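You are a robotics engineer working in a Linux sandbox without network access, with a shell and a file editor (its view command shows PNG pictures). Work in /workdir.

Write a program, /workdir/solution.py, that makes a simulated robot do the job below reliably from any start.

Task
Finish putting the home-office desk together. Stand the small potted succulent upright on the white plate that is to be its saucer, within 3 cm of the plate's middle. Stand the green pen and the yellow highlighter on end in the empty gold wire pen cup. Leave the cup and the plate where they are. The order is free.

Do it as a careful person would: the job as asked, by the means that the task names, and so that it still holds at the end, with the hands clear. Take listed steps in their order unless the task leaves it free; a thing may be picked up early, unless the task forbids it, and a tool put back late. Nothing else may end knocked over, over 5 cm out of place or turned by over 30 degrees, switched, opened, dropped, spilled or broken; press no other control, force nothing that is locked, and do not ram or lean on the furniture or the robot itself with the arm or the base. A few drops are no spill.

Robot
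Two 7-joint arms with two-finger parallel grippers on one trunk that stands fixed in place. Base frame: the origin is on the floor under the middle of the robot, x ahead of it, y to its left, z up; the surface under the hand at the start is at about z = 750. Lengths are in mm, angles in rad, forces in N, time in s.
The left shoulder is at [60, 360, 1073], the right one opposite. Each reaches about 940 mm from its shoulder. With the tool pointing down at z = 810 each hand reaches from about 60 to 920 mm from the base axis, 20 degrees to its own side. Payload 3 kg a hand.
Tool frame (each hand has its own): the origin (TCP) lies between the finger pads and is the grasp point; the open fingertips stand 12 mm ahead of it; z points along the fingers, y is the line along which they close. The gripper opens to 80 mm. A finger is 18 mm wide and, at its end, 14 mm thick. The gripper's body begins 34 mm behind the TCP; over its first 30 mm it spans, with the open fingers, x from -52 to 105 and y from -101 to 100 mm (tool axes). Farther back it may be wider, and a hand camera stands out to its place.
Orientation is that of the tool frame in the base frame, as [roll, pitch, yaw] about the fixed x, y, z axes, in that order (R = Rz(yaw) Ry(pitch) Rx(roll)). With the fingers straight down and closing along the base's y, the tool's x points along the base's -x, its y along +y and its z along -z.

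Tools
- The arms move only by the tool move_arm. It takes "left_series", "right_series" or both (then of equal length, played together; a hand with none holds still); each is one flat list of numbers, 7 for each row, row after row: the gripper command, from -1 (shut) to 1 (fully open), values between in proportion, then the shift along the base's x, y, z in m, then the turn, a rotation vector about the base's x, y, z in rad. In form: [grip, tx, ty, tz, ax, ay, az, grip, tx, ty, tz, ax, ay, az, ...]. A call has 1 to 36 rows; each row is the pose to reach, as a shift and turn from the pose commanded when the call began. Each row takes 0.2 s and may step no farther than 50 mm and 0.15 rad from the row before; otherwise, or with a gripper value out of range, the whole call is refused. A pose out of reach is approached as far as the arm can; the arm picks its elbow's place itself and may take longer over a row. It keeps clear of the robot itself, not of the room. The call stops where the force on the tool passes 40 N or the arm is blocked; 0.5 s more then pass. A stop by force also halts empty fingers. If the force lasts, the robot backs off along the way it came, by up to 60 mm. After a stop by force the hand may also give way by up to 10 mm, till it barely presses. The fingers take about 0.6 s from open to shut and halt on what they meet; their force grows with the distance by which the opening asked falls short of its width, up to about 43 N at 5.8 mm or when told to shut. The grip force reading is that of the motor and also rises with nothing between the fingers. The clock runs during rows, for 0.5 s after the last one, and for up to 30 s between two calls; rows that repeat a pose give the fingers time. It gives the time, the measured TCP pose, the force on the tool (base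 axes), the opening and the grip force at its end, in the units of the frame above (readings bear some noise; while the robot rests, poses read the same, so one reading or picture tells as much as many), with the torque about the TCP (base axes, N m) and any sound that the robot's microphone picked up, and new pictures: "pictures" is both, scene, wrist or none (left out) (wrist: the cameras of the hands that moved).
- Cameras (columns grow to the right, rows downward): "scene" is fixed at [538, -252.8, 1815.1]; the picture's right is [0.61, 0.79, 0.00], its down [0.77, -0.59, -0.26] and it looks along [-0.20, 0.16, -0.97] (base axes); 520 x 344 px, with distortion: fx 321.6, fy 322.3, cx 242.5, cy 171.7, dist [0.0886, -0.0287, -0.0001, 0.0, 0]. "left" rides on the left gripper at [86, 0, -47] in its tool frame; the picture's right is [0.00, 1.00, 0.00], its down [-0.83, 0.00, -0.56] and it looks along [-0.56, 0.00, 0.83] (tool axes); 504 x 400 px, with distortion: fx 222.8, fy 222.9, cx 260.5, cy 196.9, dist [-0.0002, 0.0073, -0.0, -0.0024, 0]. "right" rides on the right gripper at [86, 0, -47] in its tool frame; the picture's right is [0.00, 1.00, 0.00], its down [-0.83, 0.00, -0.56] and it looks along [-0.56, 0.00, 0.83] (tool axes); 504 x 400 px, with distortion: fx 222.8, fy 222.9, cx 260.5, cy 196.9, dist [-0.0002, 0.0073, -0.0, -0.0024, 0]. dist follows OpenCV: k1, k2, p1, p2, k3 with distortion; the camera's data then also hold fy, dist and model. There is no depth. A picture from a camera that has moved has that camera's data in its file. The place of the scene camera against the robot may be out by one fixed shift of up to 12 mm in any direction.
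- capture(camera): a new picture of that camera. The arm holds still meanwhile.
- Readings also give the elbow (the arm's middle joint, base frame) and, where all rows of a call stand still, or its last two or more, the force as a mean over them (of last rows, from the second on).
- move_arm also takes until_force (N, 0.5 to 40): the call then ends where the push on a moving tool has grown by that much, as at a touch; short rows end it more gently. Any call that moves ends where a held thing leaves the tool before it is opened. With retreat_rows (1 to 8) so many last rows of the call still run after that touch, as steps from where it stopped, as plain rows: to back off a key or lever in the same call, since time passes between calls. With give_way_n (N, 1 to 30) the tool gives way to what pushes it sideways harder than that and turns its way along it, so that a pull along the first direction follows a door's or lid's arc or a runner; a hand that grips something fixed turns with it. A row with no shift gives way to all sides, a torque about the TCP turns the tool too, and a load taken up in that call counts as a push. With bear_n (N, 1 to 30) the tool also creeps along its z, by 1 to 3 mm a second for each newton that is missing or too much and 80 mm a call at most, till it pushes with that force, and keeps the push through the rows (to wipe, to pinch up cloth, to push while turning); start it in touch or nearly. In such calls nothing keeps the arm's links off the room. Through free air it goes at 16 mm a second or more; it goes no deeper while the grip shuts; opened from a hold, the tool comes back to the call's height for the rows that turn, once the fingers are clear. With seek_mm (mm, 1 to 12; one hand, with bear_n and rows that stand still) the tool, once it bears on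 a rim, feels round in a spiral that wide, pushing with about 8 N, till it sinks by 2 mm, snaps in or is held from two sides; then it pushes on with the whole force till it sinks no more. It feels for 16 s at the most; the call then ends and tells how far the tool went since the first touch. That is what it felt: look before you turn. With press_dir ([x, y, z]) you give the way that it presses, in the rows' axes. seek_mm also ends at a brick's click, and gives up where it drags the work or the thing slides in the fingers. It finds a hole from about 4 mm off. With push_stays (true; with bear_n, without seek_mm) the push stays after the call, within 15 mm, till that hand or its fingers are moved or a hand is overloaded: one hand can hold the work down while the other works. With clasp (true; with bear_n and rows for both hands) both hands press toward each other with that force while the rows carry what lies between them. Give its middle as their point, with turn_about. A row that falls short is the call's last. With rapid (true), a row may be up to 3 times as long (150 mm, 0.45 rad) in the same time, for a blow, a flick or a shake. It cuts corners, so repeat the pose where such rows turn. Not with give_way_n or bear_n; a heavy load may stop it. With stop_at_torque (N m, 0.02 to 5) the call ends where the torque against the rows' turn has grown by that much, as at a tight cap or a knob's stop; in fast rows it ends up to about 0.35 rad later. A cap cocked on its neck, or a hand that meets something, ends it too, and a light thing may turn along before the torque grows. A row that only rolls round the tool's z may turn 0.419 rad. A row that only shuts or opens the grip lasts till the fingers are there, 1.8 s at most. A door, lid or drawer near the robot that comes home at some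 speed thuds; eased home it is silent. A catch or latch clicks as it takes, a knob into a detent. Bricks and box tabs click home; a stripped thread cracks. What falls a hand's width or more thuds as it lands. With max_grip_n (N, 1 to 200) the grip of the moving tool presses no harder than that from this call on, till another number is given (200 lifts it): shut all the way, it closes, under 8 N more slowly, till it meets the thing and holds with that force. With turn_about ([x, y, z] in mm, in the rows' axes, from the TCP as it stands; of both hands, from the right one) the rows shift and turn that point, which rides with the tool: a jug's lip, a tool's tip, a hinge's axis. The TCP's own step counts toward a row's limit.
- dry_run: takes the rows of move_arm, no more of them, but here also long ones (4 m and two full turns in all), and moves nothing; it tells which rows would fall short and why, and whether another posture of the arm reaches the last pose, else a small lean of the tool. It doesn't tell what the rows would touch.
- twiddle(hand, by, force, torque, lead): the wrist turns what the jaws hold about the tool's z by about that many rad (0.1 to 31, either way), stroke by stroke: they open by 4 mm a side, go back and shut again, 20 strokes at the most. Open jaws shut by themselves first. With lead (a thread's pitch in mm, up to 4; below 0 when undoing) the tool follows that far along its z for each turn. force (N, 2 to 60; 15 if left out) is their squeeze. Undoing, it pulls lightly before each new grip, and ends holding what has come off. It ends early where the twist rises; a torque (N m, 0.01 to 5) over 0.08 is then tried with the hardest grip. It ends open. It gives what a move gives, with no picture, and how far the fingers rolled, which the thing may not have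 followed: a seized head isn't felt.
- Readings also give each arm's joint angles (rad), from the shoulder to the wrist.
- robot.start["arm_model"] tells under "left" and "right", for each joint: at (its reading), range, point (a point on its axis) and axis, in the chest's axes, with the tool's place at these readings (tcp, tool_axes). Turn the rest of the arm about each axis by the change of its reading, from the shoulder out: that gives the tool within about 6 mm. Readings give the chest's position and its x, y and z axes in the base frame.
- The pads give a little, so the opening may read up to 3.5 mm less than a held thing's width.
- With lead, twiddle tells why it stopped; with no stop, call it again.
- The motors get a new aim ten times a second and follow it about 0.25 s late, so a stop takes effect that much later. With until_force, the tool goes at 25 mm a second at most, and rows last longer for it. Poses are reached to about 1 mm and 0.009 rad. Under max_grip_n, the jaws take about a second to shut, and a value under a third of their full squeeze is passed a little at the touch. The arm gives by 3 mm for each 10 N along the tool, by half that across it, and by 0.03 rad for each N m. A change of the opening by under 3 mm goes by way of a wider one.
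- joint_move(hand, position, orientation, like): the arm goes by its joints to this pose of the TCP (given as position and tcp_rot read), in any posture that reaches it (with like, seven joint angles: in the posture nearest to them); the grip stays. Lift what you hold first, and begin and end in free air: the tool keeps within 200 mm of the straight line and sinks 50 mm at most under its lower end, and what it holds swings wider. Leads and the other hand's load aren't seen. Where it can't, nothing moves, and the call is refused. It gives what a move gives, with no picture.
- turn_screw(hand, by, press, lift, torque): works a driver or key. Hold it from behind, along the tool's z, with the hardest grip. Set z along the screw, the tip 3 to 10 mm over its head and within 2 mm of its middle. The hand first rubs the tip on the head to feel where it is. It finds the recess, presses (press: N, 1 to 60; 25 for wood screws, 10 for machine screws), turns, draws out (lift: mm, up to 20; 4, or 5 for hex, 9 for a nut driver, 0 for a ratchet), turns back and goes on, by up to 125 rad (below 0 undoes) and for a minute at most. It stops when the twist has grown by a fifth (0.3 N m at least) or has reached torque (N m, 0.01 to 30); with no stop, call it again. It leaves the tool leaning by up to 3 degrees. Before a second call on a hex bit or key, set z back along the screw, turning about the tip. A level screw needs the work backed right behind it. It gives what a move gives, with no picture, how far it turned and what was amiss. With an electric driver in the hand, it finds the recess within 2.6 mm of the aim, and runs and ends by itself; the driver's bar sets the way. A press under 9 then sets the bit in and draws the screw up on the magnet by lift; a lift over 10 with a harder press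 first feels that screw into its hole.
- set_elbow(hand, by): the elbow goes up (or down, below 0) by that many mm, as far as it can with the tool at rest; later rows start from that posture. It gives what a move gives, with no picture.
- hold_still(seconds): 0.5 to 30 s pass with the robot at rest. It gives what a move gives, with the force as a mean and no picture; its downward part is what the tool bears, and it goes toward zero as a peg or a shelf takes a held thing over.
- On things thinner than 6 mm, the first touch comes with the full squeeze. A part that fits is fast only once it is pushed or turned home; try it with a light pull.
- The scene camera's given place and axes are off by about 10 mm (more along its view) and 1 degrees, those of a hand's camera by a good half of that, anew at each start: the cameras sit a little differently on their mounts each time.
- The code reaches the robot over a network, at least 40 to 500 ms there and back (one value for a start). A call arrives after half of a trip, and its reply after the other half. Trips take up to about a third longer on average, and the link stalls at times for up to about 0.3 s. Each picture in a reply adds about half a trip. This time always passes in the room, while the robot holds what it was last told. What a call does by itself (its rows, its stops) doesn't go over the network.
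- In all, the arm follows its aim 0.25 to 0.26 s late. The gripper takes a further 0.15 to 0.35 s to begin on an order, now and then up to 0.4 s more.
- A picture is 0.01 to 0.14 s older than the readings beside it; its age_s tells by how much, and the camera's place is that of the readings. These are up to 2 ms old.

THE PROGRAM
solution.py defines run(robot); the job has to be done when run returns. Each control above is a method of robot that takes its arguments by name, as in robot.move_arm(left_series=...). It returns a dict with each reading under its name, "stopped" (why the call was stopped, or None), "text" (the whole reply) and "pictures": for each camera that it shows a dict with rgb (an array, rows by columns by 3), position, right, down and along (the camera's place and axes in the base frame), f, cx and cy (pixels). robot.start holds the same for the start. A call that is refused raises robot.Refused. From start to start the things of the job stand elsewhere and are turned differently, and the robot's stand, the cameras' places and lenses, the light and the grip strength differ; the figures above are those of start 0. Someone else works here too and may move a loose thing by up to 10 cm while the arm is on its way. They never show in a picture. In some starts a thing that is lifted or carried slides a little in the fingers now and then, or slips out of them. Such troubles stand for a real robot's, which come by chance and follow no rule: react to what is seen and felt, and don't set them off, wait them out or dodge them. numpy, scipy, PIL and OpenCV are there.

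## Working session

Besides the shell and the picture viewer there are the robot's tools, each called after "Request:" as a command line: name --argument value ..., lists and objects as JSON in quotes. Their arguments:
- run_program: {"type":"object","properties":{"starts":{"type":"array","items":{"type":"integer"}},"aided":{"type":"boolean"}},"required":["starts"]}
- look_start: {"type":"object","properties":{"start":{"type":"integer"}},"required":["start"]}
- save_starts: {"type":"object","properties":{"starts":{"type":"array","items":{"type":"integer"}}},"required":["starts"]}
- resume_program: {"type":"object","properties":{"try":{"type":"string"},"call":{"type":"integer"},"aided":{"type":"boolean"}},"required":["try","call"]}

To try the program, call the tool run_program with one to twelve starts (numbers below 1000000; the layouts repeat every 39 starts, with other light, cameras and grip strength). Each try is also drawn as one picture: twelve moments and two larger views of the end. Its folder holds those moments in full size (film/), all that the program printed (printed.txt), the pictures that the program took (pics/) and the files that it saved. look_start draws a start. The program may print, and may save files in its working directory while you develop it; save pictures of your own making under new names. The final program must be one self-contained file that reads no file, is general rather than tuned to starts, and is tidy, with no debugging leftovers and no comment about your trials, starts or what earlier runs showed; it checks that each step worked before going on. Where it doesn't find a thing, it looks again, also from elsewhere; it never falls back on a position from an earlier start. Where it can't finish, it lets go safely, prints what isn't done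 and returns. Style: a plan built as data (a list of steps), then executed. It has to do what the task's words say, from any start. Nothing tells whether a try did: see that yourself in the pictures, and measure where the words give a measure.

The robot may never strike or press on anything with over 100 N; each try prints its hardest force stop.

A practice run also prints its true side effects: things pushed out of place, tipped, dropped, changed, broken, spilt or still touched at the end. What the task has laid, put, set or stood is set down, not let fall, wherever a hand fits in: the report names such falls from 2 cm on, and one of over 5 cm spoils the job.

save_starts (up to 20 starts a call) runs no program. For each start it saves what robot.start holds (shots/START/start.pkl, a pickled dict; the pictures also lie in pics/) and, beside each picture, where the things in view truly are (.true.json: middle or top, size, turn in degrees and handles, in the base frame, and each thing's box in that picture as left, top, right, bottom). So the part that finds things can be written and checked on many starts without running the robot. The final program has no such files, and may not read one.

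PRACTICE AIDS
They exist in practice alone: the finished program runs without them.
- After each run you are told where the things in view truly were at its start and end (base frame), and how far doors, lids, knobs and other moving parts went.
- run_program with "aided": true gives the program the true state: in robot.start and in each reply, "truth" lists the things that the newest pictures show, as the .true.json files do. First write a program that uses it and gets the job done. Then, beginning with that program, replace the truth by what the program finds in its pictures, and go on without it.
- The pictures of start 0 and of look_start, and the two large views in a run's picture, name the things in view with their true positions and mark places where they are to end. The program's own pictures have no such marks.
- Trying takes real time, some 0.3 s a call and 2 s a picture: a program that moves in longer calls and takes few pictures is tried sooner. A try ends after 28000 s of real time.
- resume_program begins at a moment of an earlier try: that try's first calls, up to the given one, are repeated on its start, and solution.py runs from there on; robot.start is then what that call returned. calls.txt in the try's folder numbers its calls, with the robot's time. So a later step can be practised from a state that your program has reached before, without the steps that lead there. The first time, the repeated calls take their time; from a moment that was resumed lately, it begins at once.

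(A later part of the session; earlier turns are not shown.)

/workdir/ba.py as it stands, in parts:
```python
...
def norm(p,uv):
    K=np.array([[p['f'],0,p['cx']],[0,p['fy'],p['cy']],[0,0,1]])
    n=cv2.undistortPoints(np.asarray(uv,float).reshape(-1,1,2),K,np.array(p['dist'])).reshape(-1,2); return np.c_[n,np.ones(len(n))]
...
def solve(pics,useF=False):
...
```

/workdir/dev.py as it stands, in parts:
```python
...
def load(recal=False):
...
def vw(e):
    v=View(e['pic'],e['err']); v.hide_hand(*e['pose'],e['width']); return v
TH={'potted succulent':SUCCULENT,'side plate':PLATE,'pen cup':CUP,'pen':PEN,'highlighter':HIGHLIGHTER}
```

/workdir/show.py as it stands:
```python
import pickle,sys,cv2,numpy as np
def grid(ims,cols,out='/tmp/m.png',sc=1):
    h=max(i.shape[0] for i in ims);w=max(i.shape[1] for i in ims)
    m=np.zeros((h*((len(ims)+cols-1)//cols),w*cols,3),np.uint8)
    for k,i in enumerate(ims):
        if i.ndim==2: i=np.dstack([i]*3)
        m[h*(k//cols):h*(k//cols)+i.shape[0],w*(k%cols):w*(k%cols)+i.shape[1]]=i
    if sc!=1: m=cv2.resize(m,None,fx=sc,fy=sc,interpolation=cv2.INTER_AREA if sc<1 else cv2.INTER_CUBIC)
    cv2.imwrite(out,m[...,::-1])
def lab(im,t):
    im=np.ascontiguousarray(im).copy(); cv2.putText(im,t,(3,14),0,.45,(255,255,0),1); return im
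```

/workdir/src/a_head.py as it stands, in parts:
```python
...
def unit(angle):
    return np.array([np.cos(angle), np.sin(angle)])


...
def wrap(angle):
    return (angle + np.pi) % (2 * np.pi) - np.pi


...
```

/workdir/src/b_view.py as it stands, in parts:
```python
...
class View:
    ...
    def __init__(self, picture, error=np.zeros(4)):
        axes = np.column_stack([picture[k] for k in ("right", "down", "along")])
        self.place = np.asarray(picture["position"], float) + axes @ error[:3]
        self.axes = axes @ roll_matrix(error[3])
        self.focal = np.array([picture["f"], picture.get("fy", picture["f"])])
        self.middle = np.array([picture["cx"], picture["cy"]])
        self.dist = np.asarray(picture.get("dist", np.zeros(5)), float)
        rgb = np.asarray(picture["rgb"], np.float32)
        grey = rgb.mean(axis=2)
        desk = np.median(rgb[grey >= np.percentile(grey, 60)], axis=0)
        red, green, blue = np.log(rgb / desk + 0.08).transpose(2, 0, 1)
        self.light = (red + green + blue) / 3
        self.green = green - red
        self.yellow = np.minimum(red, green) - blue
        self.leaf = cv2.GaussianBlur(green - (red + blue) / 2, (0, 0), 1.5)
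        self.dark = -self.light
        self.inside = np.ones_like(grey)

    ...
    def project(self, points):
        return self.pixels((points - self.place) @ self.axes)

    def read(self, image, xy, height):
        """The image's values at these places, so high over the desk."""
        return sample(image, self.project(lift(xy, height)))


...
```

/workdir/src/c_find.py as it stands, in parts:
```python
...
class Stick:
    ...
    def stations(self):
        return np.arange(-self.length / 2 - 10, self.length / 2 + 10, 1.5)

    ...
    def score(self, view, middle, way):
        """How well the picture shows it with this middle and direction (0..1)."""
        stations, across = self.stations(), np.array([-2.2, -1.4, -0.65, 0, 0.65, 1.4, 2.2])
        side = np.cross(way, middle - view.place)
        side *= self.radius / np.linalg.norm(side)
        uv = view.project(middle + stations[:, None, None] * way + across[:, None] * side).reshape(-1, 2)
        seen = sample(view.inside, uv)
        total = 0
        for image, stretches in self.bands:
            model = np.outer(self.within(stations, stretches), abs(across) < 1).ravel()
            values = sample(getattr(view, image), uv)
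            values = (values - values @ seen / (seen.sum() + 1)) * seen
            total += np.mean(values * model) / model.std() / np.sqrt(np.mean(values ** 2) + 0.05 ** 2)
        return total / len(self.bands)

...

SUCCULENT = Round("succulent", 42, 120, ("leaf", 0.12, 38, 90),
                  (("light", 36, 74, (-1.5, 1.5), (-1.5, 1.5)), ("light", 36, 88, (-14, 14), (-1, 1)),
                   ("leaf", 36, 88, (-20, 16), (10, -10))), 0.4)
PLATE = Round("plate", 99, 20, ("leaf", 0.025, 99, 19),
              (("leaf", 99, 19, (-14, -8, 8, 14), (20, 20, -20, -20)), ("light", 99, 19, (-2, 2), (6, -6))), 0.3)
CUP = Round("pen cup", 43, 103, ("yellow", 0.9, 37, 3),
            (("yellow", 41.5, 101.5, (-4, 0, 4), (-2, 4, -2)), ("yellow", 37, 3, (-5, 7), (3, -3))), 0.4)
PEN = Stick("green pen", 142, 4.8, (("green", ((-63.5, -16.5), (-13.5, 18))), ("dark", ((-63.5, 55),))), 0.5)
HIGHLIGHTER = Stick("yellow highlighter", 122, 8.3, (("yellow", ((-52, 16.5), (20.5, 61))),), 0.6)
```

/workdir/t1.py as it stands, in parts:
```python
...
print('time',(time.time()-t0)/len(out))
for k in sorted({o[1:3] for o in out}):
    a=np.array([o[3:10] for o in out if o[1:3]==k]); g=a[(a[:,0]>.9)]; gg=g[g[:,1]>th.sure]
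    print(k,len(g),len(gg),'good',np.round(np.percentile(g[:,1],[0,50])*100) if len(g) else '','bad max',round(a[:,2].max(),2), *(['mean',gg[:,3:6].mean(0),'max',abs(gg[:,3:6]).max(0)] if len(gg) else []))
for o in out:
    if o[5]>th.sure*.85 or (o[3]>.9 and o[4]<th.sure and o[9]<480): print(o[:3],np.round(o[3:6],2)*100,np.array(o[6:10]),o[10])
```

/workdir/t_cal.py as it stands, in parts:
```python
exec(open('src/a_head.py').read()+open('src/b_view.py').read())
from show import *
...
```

```bash
cd /workdir; cat > t2.py <<'E'
from dev import *
S=load()
for n in ('pen','highlighter'):
  th=TH[n]
  for e in S:
    if e['tag']!=n: continue
    v=vw(e); t=e['T'][n]; c=np.array(t['centre'][:2]); y=np.radians(t['yaw'])
    p,s=th.fit(v,np.r_[c,y]); d=p[:2]-c; R=e['pose'][1]
    print(n,e['s'],round(s,2),'own',np.array([d@unit(y),d@unit(y+np.pi/2)]),'tool',d@R[:2,:2],'dyaw',round(np.degrees(p[2]-y),1),'cam',e['err'], 'dir',round(unit(y)@R[:2,0]))
E
python t2.py
```

```text
pen 0 0.77 own [0.3 2.5] tool [ 0.3 -2.5] dyaw -3.4 cam [-6.3  6.1 -1.3  0.5] dir 1
pen 1 0.89 own [ 5.7 -0.8] tool [-5.6 -0.7] dyaw -0.7 cam [ 3.7 -2.3 -3.1  0.4] dir -1
pen 13 0.87 own [-2.9  0.1] tool [-2.9 -0.1] dyaw -1.2 cam [ 1.6 -1.2  5.4 -1. ] dir 1
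pen 15 0.87 own [5.1 1.2] tool [-5.   1.2] dyaw 0.6 cam [ 2.5 -2.7 -3.3 -0.7] dir -1
pen 2 0.79 own [-0.6  1.3] tool [-0.6 -1.3] dyaw -0.2 cam [-6.8 -4.4 -8.  -0.1] dir 1
pen 22 0.88 own [5.3 0.5] tool [-5.2  0.5] dyaw -0.6 cam [-0.2 -0.7  4.8 -0.1] dir -1
pen 3 0.8 own [0.1 0.8] tool [ 0.1 -0.8] dyaw -1.2 cam [ 4.2 -5.6 -9.9  0.4] dir 1
pen 4 0.87 own [3.  2.3] tool [-3.   2.4] dyaw 1.2 cam [ 5.3 -1.8 -2.9 -0.7] dir -1
pen 5 0.9 own [0.9 1.6] tool [ 0.9 -1.6] dyaw 1.0 cam [-5.4  3.   7.3 -0. ] dir 1
pen 6 0.89 own [-2.6  2.8] tool [-2.6 -2.8] dyaw -0.5 cam [ 5.3 -2.8  8.9 -0.2] dir 1
pen 7 0.89 own [3.7 1. ] tool [-3.7  1. ] dyaw 1.0 cam [-2.5  0.9  9.7  0.3] dir -1
pen 8 0.86 own [0.8 0.6] tool [ 0.8 -0.6] dyaw -0.8 cam [ 1.8 -2.6  1.1 -0.1] dir 1
highlighter 0 0.93 own [-5.7  0. ] tool [-5.7  0. ] dyaw -1.1 cam [-6.3  6.1 -1.3  0.5] dir 1
highlighter 1 0.96 own [ 4.4 -1. ] tool [-4.4 -1. ] dyaw -1.3 cam [ 3.7 -2.3 -3.1  0.4] dir -1
highlighter 13 0.92 own [-7.4 -0.1] tool [-7.4  0.1] dyaw -1.1 cam [ 1.6 -1.2  5.4 -1. ] dir 1
highlighter 15 0.87 own [ 0.4 -0.3] tool [0.4 0.3] dyaw -0.3 cam [ 2.5 -2.7 -3.3 -0.7] dir 1
highlighter 2 0.91 own [-6.5  2. ] tool [-6.5 -2. ] dyaw -0.3 cam [-6.8 -4.4 -8.  -0.1] dir 1
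highlighter 22 0.96 own [6.  0.1] tool [-5.9  0.1] dyaw -0.2 cam [-0.2 -0.7  4.8 -0.1] dir -1
highlighter 3 0.96 own [ 5.4 -0.4] tool [-5.3 -0.4] dyaw 0.3 cam [ 4.2 -5.6 -9.9  0.4] dir -1
highlighter 4 0.92 own [-5.5  0.8] tool [-5.5 -0.7] dyaw 1.6 cam [ 5.3 -1.8 -2.9 -0.7] dir 1
highlighter 5 0.93 own [-5.1  0.1] tool [-5.1 -0.1] dyaw 1.6 cam [-5.4  3.   7.3 -0. ] dir 1
highlighter 6 0.95 own [ 5.9 -0.9] tool [-5.9 -0.8] dyaw -0.5 cam [ 5.3 -2.8  8.9 -0.2] dir -1
highlighter 7 0.95 own [ 3.9 -0. ] tool [-3.9 -0. ] dyaw 0.5 cam [-2.5  0.9  9.7  0.3] dir -1
highlighter 8 0.96 own [ 4.  -0.2] tool [-4.  -0.2] dyaw 0.1 cam [ 1.8 -2.6  1.1 -0.1] dir -1
```

```bash
cd /workdir; python - <<'E'
s=open('src/c_find.py').read()
s=s.replace("""        side *= self.radius / np.linalg.norm(side)
        uv = view.project(middle + stations[:, None, None] * way + across[:, None] * side).reshape(-1, 2)
""","""        side *= self.radius / np.linalg.norm(side)
        section = np.outer(across, side) + np.outer(np.sqrt(np.maximum(1 - across ** 2, 0)), np.cross(way, side))
        uv = view.project(middle + stations[:, None, None] * way + section).reshape(-1, 2)
""")
s=s.replace("""(("yellow", ((-52, 16.5), (20.5, 61))),), 0.6)""","""[(image, ((-52, 16.5), (20.5, 61))) for image in ("leaf", "yellow")], 0.8)""")
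s=s.replace("55),))), 0.5)","55),))), 0.62)")
open('src/c_find.py','w').write(s)
s=open('src/b_view.py').read()
s=s.replace("(0, 0), 1.5)","(0, 0), 0.8)")
open('src/b_view.py','w').write(s)
s=open('t1.py').read()
s=s[:s.index("for k in sorted")].replace("<25]","<(70 if isinstance(th,Stick) else 25)]").replace(">=25]",">=(70 if isinstance(th,Stick) else 25)]")
s+="""
for k in sorted({o[1:3] for o in out}):
    a=np.array([o[3:10] for o in out if o[1:3]==k]); g=a[(a[:,0]>.9)]; gg=g[g[:,1]>th.sure]
    if len(g)>3: print(*k,len(g),len(gg),'good',np.round(np.percentile(g[:,1],[0,50])*100),'bad',round(a[:,2].max(),2), *(['mean',gg[:,3:6].mean(0),'max',abs(gg[:,3:6]).max(0)] if len(gg) else []))
for o in sorted(out,key=lambda o:-o[5])[:4]: print('BAD',o[:3],np.round(o[3:6],2)*100,o[10])
for o in sorted([o for o in out if o[3]>.9 and o[9]<450],key=lambda o:o[4])[:4]: print('LOW',o[:3],np.round(o[3:6],2)*100,np.array(o[6:10]))
"""
open('t1.py','w').write(s)
E
python t2.py | cut -c1-60; (python t1.py highlighter > /tmp/a.txt &  python t1.py "potted succulent" > /tmp/b.txt; wait); cat /tmp/a.txt /tmp/b.txt
```

```text
pen 0 0.76 own [3.2 2.3] tool [ 3.2 -2.3] dyaw -3.4 cam [-6.
pen 1 0.89 own [ 2.3 -0.8] tool [-2.3 -0.8] dyaw -1.3 cam [ 
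pen 13 0.86 own [2.  0.1] tool [ 2.  -0.1] dyaw -1.1 cam [ 1
pen 15 0.87 own [3.2 1.2] tool [-3.2  1.2] dyaw 0.7 cam [ 2.
pen 2 0.8 own [3.  1.7] tool [ 3.  -1.7] dyaw -2.4 cam [-6.8
pen 22 0.89 own [3.  0.5] tool [-3.   0.5] dyaw -0.5 cam [-0
pen 3 0.8 own [4.4 0.8] tool [ 4.4 -0.8] dyaw -1.1 cam [ 4.2
pen 4 0.88 own [0.1 2.3] tool [-0.1  2.3] dyaw 1.2 cam [ 5.3
pen 5 0.89 own [4.  1.7] tool [ 4.  -1.7] dyaw 0.9 cam [-5.4
pen 6 0.88 own [1.6 2.7] tool [ 1.6 -2.7] dyaw -0.5 cam [ 5.
pen 7 0.89 own [0.9 1. ] tool [-0.9  1. ] dyaw 0.9 cam [-2.5
pen 8 0.86 own [5.2 0.6] tool [ 5.2 -0.5] dyaw -0.7 cam [ 1.
highlighter 0 0.91 own [-0.8  0.2] tool [-0.8 -0.2] dyaw -0.
highlighter 1 0.95 own [-1.8 -1. ] tool [ 1.8 -1. ] dyaw -1.
highlighter 13 0.92 own [-1.4  0.1] tool [-1.3 -0.1] dyaw -0
highlighter 15 0.88 own [-0.7  0.8] tool [-0.7 -0.8] dyaw 0.
highlighter 2 0.9 own [-0.   1.9] tool [-0.  -1.9] dyaw -0.6
highlighter 22 0.95 own [-0.2  0.1] tool [0.2 0.1] dyaw 0.0 
highlighter 3 0.94 own [-1.2 -0.6] tool [ 1.2 -0.6] dyaw 0.4
highlighter 4 0.91 own [0.6 0.8] tool [ 0.6 -0.8] dyaw 1.4 c
highlighter 5 0.92 own [ 0.9 -0.4] tool [0.9 0.4] dyaw 0.0 c
highlighter 6 0.94 own [-0.8 -1. ] tool [ 0.8 -1. ] dyaw -0.
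highlighter 7 0.93 own [-2.2 -0.4] tool [ 2.2 -0.4] dyaw 0.4
highlighter 8 0.94 own [-2.3 -0.3] tool [ 2.3 -0.3] dyaw -0.
time 0.6171712185822281
highlighter left 12 12 good [88. 93.] bad 0.71 mean [-0.2 -0.3 -0. ] max [2.4 2.1 1.3]
survey left 12 12 good [91. 92.] bad 0.4 mean [ 0.4 -0.9 -0. ] max [3.1 6.4 1. ]
v1 left 12 12 good [90. 93.] bad 0.45 mean [ 0.9 -0.2 -0. ] max [3.4 2.7 1. ]
v2 left 12 12 good [91. 93.] bad 0.49 mean [-0.3 -0.1  0. ] max [2.  3.8 1.2]
v3 left 11 11 good [92. 93.] bad 0.53 mean [ 0.  -0.7 -0. ] max [2.8 5.  1.1]
v4 left 12 12 good [92. 93.] bad 0.42 mean [ 0.5 -0.5 -0. ] max [2.4 4.7 0.8]
BAD (15, 'highlighter', 'left') [100.  88.  71.] [ 580.5 -148.5]
BAD (22, 'highlighter', 'left') [100.  95.  70.] [730.3 148.8]
BAD (4, 'pot', 'right') [   0. -100.   69.] [645.7 227.4]
BAD (3, 'highlighter', 'left') [100.  94.  68.] [728.  234.2]
LOW (22, 'pot_hi', 'right') [100.  86.  47.] [  1.3  -0.1  -0.2 413. ]
LOW (7, 'pot_hi', 'right') [100.  87.  57.] [  3.4 -15.  179.7 343.9]
LOW (15, 'highlighter', 'left') [100.  88.  71.] [ -0.4  -1.1   0.5 216.1]
LOW (7, 'v4', 'right') [100.  89.  41.] [ -0.3  -5.4   0.7 449.1]
time 0.17133655968834371
cup left 12 12 good [68. 75.] bad 0.57 mean [ 0.4 -1.5  0. ] max [3.5 4.2 0. ]
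cup_lo left 12 12 good [47. 65.] bad 0.27 mean [-0.  -2.3  0. ] max [2.4 7.2 0. ]
pen left 9 4 good [-100.   38.] bad 0.5 mean [ 1.8 -7.9  0. ] max [ 2.6 23.7  0. ]
pot right 12 12 good [58. 69.] bad 0.56 mean [ 1.  -0.2  0. ] max [3.4 1.9 0. ]
pot_hi right 12 12 good [71. 76.] bad 0.61 mean [ 0.3 -0.3  0. ] max [2. 1. 0.]
survey left 10 9 good [40. 76.] bad 0.69 mean [ 1.  -2.8  0. ] max [3.6 8.7 0. ]
survey right 11 11 good [59. 76.] bad 0.65 mean [0.6 0.7 0. ] max [3.3 3.6 0. ]
v1 right 8 8 good [52. 59.] bad 0.55 mean [0.3 2.5 0. ] max [3.2 5.6 0. ]
v2 left 5 5 good [50. 68.] bad 0.65 mean [-0.  -2.7  0. ] max [4.2 7.8 0. ]
v2 right 6 6 good [49. 60.] bad 0.34 mean [ 0.1 -0.4  0. ] max [2.2 1.1 0. ]
v3 left 6 6 good [50. 69.] bad 0.61 mean [ 1.1 -3.1  0. ] max [4.6 6.6 0. ]
v3 right 11 11 good [45. 69.] bad 0.59 mean [1.4 0.9 0. ] max [4.2 3.  0. ]
v4 left 6 5 good [37. 66.] bad 0.68 mean [ 0.7 -1.8  0. ] max [2.3 4.4 0. ]
v4 right 10 9 good [37. 74.] bad 0.37 mean [0.2 0.7 0. ] max [2.3 3.5 0. ]
BAD (2, 'survey', 'left') [100.  77.  69.] [497.5 210.1]
BAD (8, 'v1', 'left') [   0. -100.   68.] [492.7 152.4]
BAD (0, 'v4', 'left') [100.  79.  68.] [550.6 205.4]
BAD (1, 'survey', 'left') [100.  74.  67.] [537.7 123.1]
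LOW (1, 'pen', 'left') [  92. -100.   49.] [  nan   nan   0.  243.3]
LOW (13, 'pen', 'left') [ 100. -100.   45.] [  nan   nan   0.  365.4]
LOW (2, 'pen', 'left') [  93. -100.   49.] [  nan   nan   0.  252.3]
LOW (4, 'plate', 'right') [ 100. -100.   29.] [  nan   nan   0.  375.6]
```

```bash
cd /workdir; (python t1.py "side plate" > /tmp/a.txt &  python t1.py "pen cup" > /tmp/b.txt; wait); cat /tmp/a.txt /tmp/b.txt
```

```text
time 0.17200257614547132
cup left 12 12 good [50. 58.] bad 0.26 mean [ 1.2 -0.8  0. ] max [5.6 8.5 0. ]
cup_lo left 12 12 good [34. 52.] bad 0.33 mean [ 0.6 -1.9  0. ] max [ 5.  11.4  0. ]
pen left 5 2 good [-100.   24.] bad 0.28 mean [-1.1 -4.6  0. ] max [2.  6.8 0. ]
plate right 12 12 good [56. 64.] bad 0.28 mean [ 1.7 -0.9  0. ] max [4.7 2.4 0. ]
survey right 12 12 good [62. 66.] bad 0.2 mean [ 0.6 -1.2  0. ] max [4.3 4.8 0. ]
v1 right 8 8 good [38. 60.] bad 0.26 mean [0.8 0.7 0. ] max [3.  3.4 0. ]
v2 right 10 10 good [52. 59.] bad 0.21 mean [ 1.8 -1.2  0. ] max [7.1 2.7 0. ]
v3 right 8 8 good [44. 54.] bad 0.26 mean [ 1.  -1.5  0. ] max [4.2 3.7 0. ]
v4 right 12 12 good [56. 62.] bad 0.2 mean [ 0.9 -1.   0. ] max [3.7 3.4 0. ]
BAD (4, 'highlighter', 'left') [   0. -100.   33.] [306.7 443.2]
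BAD (6, 'cup_lo', 'left') [100.  34.  33.] [ 853.1 -401.4]
BAD (22, 'cup_lo', 'left') [100.  55.  32.] [ 843.5 -381. ]
BAD (3, 'cup_lo', 'left') [100.  42.  32.] [ 852.5 -347. ]
LOW (5, 'pen', 'left') [100.  24.  21.] [  3.6   0.6   0.  396.5]
LOW (8, 'v1', 'right') [98. 38. 19.] [  1.2  -1.1   0.  326.4]
LOW (0, 'v3', 'right') [100.  44.  16.] [  0.5  -1.2   0.  335.2]
LOW (7, 'v3', 'right') [100.  47.  21.] [ -3.4  -3.7   0.  404.9]
time 0.15076708793640137
highlighter left 6 6 good [44. 50.] bad 0.22 mean [ 0.7 -0.6  0. ] max [2.  3.7 0. ]
pot_hi right 8 8 good [52. 60.] bad 0.17 mean [-0.4  0.1  0. ] max [2.2 5.  0. ]
survey left 12 12 good [44. 59.] bad 0.16 mean [-1.2  0.6  0. ] max [2.6 3.5 0. ]
survey right 5 5 good [57. 60.] bad 0.17 mean [-0.2 -2.2  0. ] max [2.4 4.3 0. ]
v1 left 12 12 good [46. 60.] bad 0.17 mean [-0.7  0.1  0. ] max [2.2 5.3 0. ]
v2 left 12 12 good [55. 60.] bad 0.19 mean [-1.   0.9  0. ] max [3.2 3.9 0. ]
v3 left 12 12 good [53. 59.] bad 0.17 mean [-1.6 -1.3  0. ] max [4.3 3.3 0. ]
v4 left 10 10 good [47. 59.] bad 0.19 mean [0.2 0.4 0. ] max [3.4 4.3 0. ]
BAD (6, 'highlighter', 'left') [100.  50.  22.] [773.  -87.4]
BAD (4, 'highlighter', 'left') [84. 57. 21.] [648.1 216.7]
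BAD (2, 'highlighter', 'left') [98. 45. 19.] [631.6 281.2]
BAD (6, 'pen', 'left') [100.  52.  19.] [491.7 285.7]
LOW (5, 'highlighter', 'left') [97. 44. 16.] [ -1.4  -0.3   0.  313. ]
LOW (2, 'survey', 'left') [100.  44.  15.] [ -1.4  -1.5   0.  369. ]
LOW (2, 'highlighter', 'left') [98. 45. 19.] [  0.4  -3.1   0.  145.3]
LOW (8, 'v1', 'left') [100.  46.  14.] [ -1.6  -1.7   0.  271.8]
```

```bash
cd /workdir; python - <<'E'
s=open('src/c_find.py').read()
s=s.replace('("leaf", 0.12, 38, 90)','("green", 0.12, 38, 90)').replace('("leaf", 36, 88, (-20, 16), (10, -10))), 0.4)','("green", 36, 88, (-26, -14, 16), (5, 5, -10))), 0.5)')
s=s.replace("((-63.5, -16.5), (-13.5, 18))","((-61, -14), (-11, 20.5))").replace("((-63.5, 55),)","((-61, 58),)")
s=s.replace("(6, -6))), 0.3)","(6, -6))), 0.42)").replace("(3, -3))), 0.4)","(3, -3))), 0.33)")
open('src/c_find.py','w').write(s)
E
(python t1.py pen > /tmp/a.txt &  python t1.py "potted succulent" > /tmp/b.txt; wait); cat /tmp/a.txt /tmp/b.txt
```

```text
time 0.7103393101224712
cup left 12 12 good [74. 84.] bad 0.38 mean [ 0.9  0.7 -0.2] max [5.8 4.2 1.5]
cup_lo left 12 12 good [71. 82.] bad 0.46 mean [ 0.7  0.9 -0. ] max [3.9 3.2 2.3]
pen left 12 12 good [77. 87.] bad 0.48 mean [ 0.1  0.4 -0.6] max [3.2 2.5 3.4]
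pot right 4 4 good [71. 83.] bad 0.41 mean [ 2.7  0.9 -0.9] max [8.8 1.8 2.1]
survey left 12 12 good [77. 86.] bad 0.4 mean [ 0.7 -1.  -0.4] max [6.5 5.  3.5]
survey right 12 10 good [53. 85.] bad 0.43 mean [ 0.4 -0.5 -0.2] max [2.5 4.  1.8]
v1 right 4 4 good [73. 84.] bad 0.41 mean [ 0.2 -1.1 -0.1] max [5.  4.1 1.5]
v2 left 9 9 good [74. 82.] bad 0.41 mean [-1.3 -1.1 -0.5] max [4.7 3.2 1.8]
v3 left 5 5 good [80. 86.] bad 0.43 mean [ 0.8 -1.1 -0.5] max [3.9 2.6 1.9]
v4 left 12 12 good [73. 85.] bad 0.4 mean [ 0.9 -0.4 -0.3] max [7.1 4.7 2.5]
v4 right 12 10 good [40. 84.] bad 0.38 mean [ 0.7 -0.7 -0.2] max [2.8 4.  2. ]
BAD (3, 'pen', 'left') [100.  80.  48.] [ 600.  -507.1]
BAD (3, 'plate', 'right') [   0. -100.   47.] [587.2  53.3]
BAD (6, 'v3', 'right') [98. 89. 47.] [515.7 -20.9]
BAD (15, 'cup_lo', 'left') [100.  86.  46.] [ 792.6 -154.9]
LOW (1, 'v4', 'right') [100.  40.  29.] [ 54.1  -6.    1.1 442. ]
LOW (1, 'pot', 'right') [100.  71.  36.] [  8.8   0.5  -2.1 202.2]
LOW (5, 'cup_lo', 'left') [100.  71.  28.] [ -1.7  -3.2   0.2 375.7]
LOW (0, 'cup_lo', 'left') [100.  72.  25.] [  2.9   2.8  -1.3 432.3]
time 0.1719714321342169
cup left 12 10 good [-100.   68.] bad 0.55 mean [-0.  -1.9  0. ] max [3.5 4.9 0. ]
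cup_lo left 12 11 good [44. 60.] bad 0.39 mean [ 0.1 -2.   0. ] max [2.4 7.4 0. ]
pen left 9 1 good [-100.   33.] bad 0.5 mean [ 1.8 -0.4  0. ] max [1.8 0.4 0. ]
pot right 12 12 good [66. 70.] bad 0.39 mean [ 0.7 -0.   0. ] max [3.1 1.2 0. ]
pot_hi right 12 12 good [75. 76.] bad 0.4 mean [ 0.6 -0.2  0. ] max [2.1 1.  0. ]
survey left 10 9 good [46. 73.] bad 0.3 mean [ 0.9 -2.7  0. ] max [3.5 8.6 0. ]
survey right 11 11 good [64. 76.] bad 0.31 mean [0.6 0.8 0. ] max [3.3 3.7 0. ]
v1 right 8 8 good [51. 63.] bad 0.33 mean [0.4 2.6 0. ] max [3.3 5.8 0. ]
v2 left 5 4 good [45. 67.] bad 0.3 mean [ 0.8 -1.6  0. ] max [3.9 2.7 0. ]
v2 right 6 4 good [48. 61.] bad 0.32 mean [-0.1 -0.3  0. ] max [2. 1. 0.]
v3 left 6 5 good [48. 67.] bad 0.31 mean [ 1.4 -2.5  0. ] max [4.2 3.8 0. ]
v3 right 11 10 good [48. 71.] bad 0.37 mean [1.4 0.8 0. ] max [4.3 2.4 0. ]
v4 left 6 5 good [43. 61.] bad 0.35 mean [ 0.7 -1.7  0. ] max [2.5 4.2 0. ]
v4 right 10 9 good [34. 74.] bad 0.41 mean [0.1 0.7 0. ] max [2.1 3.6 0. ]
BAD (8, 'cup', 'left') [100.  63.  55.] [ 653.6 -740.6]
BAD (15, 'cup', 'left') [100.  75.  54.] [ 647.5 -754.3]
BAD (4, 'cup', 'left') [100.  76.  54.] [ 697.7 -721.9]
BAD (3, 'cup', 'left') [100.  68.  54.] [ 753.  -683.5]
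LOW (1, 'cup', 'left') [ 100. -100.   53.] [  nan   nan   0.  353.8]
LOW (13, 'pen', 'left') [ 100. -100.   43.] [  nan   nan   0.  365.4]
LOW (2, 'pen', 'left') [  93. -100.   47.] [  nan   nan   0.  252.3]
LOW (6, 'cup', 'left') [ 100. -100.   52.] [  nan   nan   0.  417.8]
```

```bash
cd /workdir; cat > src/d_arm.py <<'E'


# ---------------------------------------------------------------- poses, room and reach
# A pose is [x, y, z, heading, tilt]. At no tilt the fingers point down and the camera's side faces the heading;
# tilt swings the fingers toward the heading. The fingers always close along a level line.

def tool_axes(pose):
    ahead, (cos, sin) = np.append(unit(pose[3]), 0), unit(pose[4])
    x, z = ahead * cos + UP * sin, ahead * sin - UP * cos
    return np.column_stack([x, [ahead[1], -ahead[0], 0], z])


def raised(pose, by):
    return pose + [0, 0, by, 0, 0]


def at_height(pose, z):
    return raised(pose, z - pose[2])


def route(start, goals, step=35.0):
    """Even steps from the start through the goals, with a moment's rest at each."""
    poses = []
    for a, b in itertools.pairwise([start, *goals]):
        count = max(np.linalg.norm((b - a)[:3]) / step, np.linalg.norm((b - a)[3:]) / min(0.12, step / 100))
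        poses += [*np.linspace(a, b, int(count) + 2)[1:], b]
    return poses


def headings_like(heading):
    """The turns of the wrist that give this heading."""
    middle = np.pi + wrap(heading - np.pi)
    return [h for h in middle + 2 * np.pi * np.arange(-1, 2) if abs(h - np.pi) < 4.2]


def hand_points(width):
    """Points on the fingers, the palm, the wrist and the camera (tool axes)."""
    fingers = [(x, side * (width / 2 + y), z) for x in (-9, 9) for side in (1, -1)
               for z in np.linspace(12, -30, 7) for y in (0, 14 + max(0, -0.6 * z))]
    palm = itertools.product((-32, 0, 32), np.linspace(-101, 101, 19), (-34, -52, -70, -90))
    wrist = itertools.product((-52, 45), (-45, -22, 0, 22, 45), (-44, -70, -100, -130))
    camera = itertools.product((50, 68, 86, 105), (-22, 0, 22), (-38, -62))
    return np.array([*fingers, *palm, *wrist, *camera], float)


def tube(xy, inner, outer, height):
    """An upright ring or post, as a function that gives the distance of points from it."""
    def distance(points):
        out = np.linalg.norm(points[..., :2] - xy, axis=-1)
        return np.hypot(np.maximum(np.maximum(inner - out, out - outer), 0),
                        np.maximum(points[..., 2] - DESK - height, 0))
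    return distance


def rod(a, b, radius):
    def distance(points):
        share = np.clip((points - a) @ (b - a) / ((b - a) @ (b - a)), 0, 1)
        return np.linalg.norm(points - a - share[..., None] * (b - a), axis=-1) - radius
    return distance


def crowding(points, obstacles, padding=0.0):
    """A cost that grows as the points near any obstacle, and is endless where they touch one."""
    gaps = np.array([(distance(points) - padding).min() for distance in obstacles])
    return np.inf if gaps.min() < 3 else np.sum(np.maximum(20 / gaps - 1, 0))


class Arm:
    """The arm's kinematics, to tell beforehand how it will follow a route."""

    def __init__(self, start, side):
        model = start["arm_model"][side]
        chest, origin = np.array(start["chest axes"], float), np.array(start["chest position"], float)
        self.home = np.array(model["at"], float)
        self.low, self.high = np.array(model["range"], float).T
        self.pivots = np.array(model["point"]) @ chest + origin
        self.spins = np.array(model["axis"]) @ chest
        self.place = np.array(model["tcp"]) @ chest + origin
        self.axes = (np.array(model["tool_axes"]) @ chest).T

    def forward(self, joints):
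        """The tool's place and axes, and each joint's pivot and axis."""
        turns = Rotation.from_rotvec(self.spins * (joints - self.home)[:, None]).as_matrix()
        rotation, shift, pivots, spins = np.eye(3), np.zeros(3), np.empty((7, 3)), np.empty((7, 3))
        for i in range(7):
            pivots[i], spins[i] = rotation @ self.pivots[i] + shift, rotation @ self.spins[i]
            rotation = rotation @ turns[i]
            shift = pivots[i] - rotation @ self.pivots[i]
        return rotation @ self.place + shift, rotation @ self.axes, pivots, spins

    def follow(self, joints, poses):
        """The joint angles and pivots along the poses, by least joint motion; None where it would fall short."""
        track, places = [], []
        for pose in poses:
            goal = tool_axes(pose)
            for _ in range(6):
                place, axes, pivots, spins = self.forward(joints)
                turn = goal @ axes.T
                miss = np.append((pose[:3] - place) / 1000, (turn - turn.T)[[2, 0, 1], [1, 2, 0]] / 2)
                if abs(miss).max() < 0.002:
                    break
                jacobian = np.vstack([np.cross(spins, place - pivots).T / 1000, spins.T])
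                change = jacobian.T @ np.linalg.solve(jacobian @ jacobian.T + 1e-4 * np.eye(6), miss)
                joints = np.clip(joints + change, self.low, self.high)
            else:
                return None
            track.append(joints)
            places.append(pivots)
        return np.array(track), np.array(places)

    def strain(self, track):
        """A cost for long joint travel, for joints near their stops and for a stretched elbow."""
        margins = np.minimum(track - self.low, self.high - track).min(axis=0)
        travel = abs(np.diff(track, axis=0))
        return (0.08 * travel.sum() + np.sum(np.maximum(0.45 - margins, 0) ** 2) * 40
                + 20 * max(travel.max() - 0.25, 0) + 6 * max(0.9 - abs(track[:, 3]).min(), 0))
E
python - <<'E'
import pickle,numpy as np
np.set_printoptions(precision=2,suppress=True,linewidth=160)
st=pickle.load(open('/workdir/shots/0/start.pkl','rb'))
m=st['arm_model']['left']
for k in m: print(k,np.array(m[k]).tolist())
print([k for k in st])
E
```

```text
at [0.11589, 0.12043, 0.08168, 2.08497, -0.01222, 0.93654, 0.20403]
range [[-2.86234, 2.86234], [-1.72788, 1.72788], [-2.86234, 2.86234], [0.10472, 3.03687], [-2.86234, 2.86234], [-0.57596, 3.12414], [-3.64774, 2.07694]]
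point [[60.0, 360.0, 0.0], [60.0, 360.0, 0.0], [97.7, 355.6, 313.7], [178.0, 339.5, 303.8], [529.0, 267.9, 142.8], [529.0, 267.9, 142.8], [615.2, 250.0, 35.8]]
axis [[0.0, 0.0, -1.0], [0.1157, 0.9933, 0.0], [-0.1194, 0.0139, -0.9928], [0.1957, 0.9806, -0.0098], [-0.7888, 0.1633, 0.5925], [0.2027, 0.9792, 0.0], [-0.0001, 0.0, 1.0]]
slides [False, False, False, False, False, False, False]
tcp [615.2, 250.0, -64.2]
tool_axes [[-1.0, 0.0001, -0.0001], [0.0001, 1.0, 0.0], [0.0001, 0.0, -1.0]]
['stopped', 'text', 'time', 'left_position', 'left_tcp_rot', 'left_ft_force', 'left_moment', 'left_width', 'left_grip_force', 'left_joint angles', 'left_elbow', 'right_position', 'right_tcp_rot', 'right_ft_force', 'right_moment', 'right_width', 'right_grip_force', 'right_joint angles', 'right_elbow', 'chest position', 'chest axes', 'pictures', 'arm_model']
```

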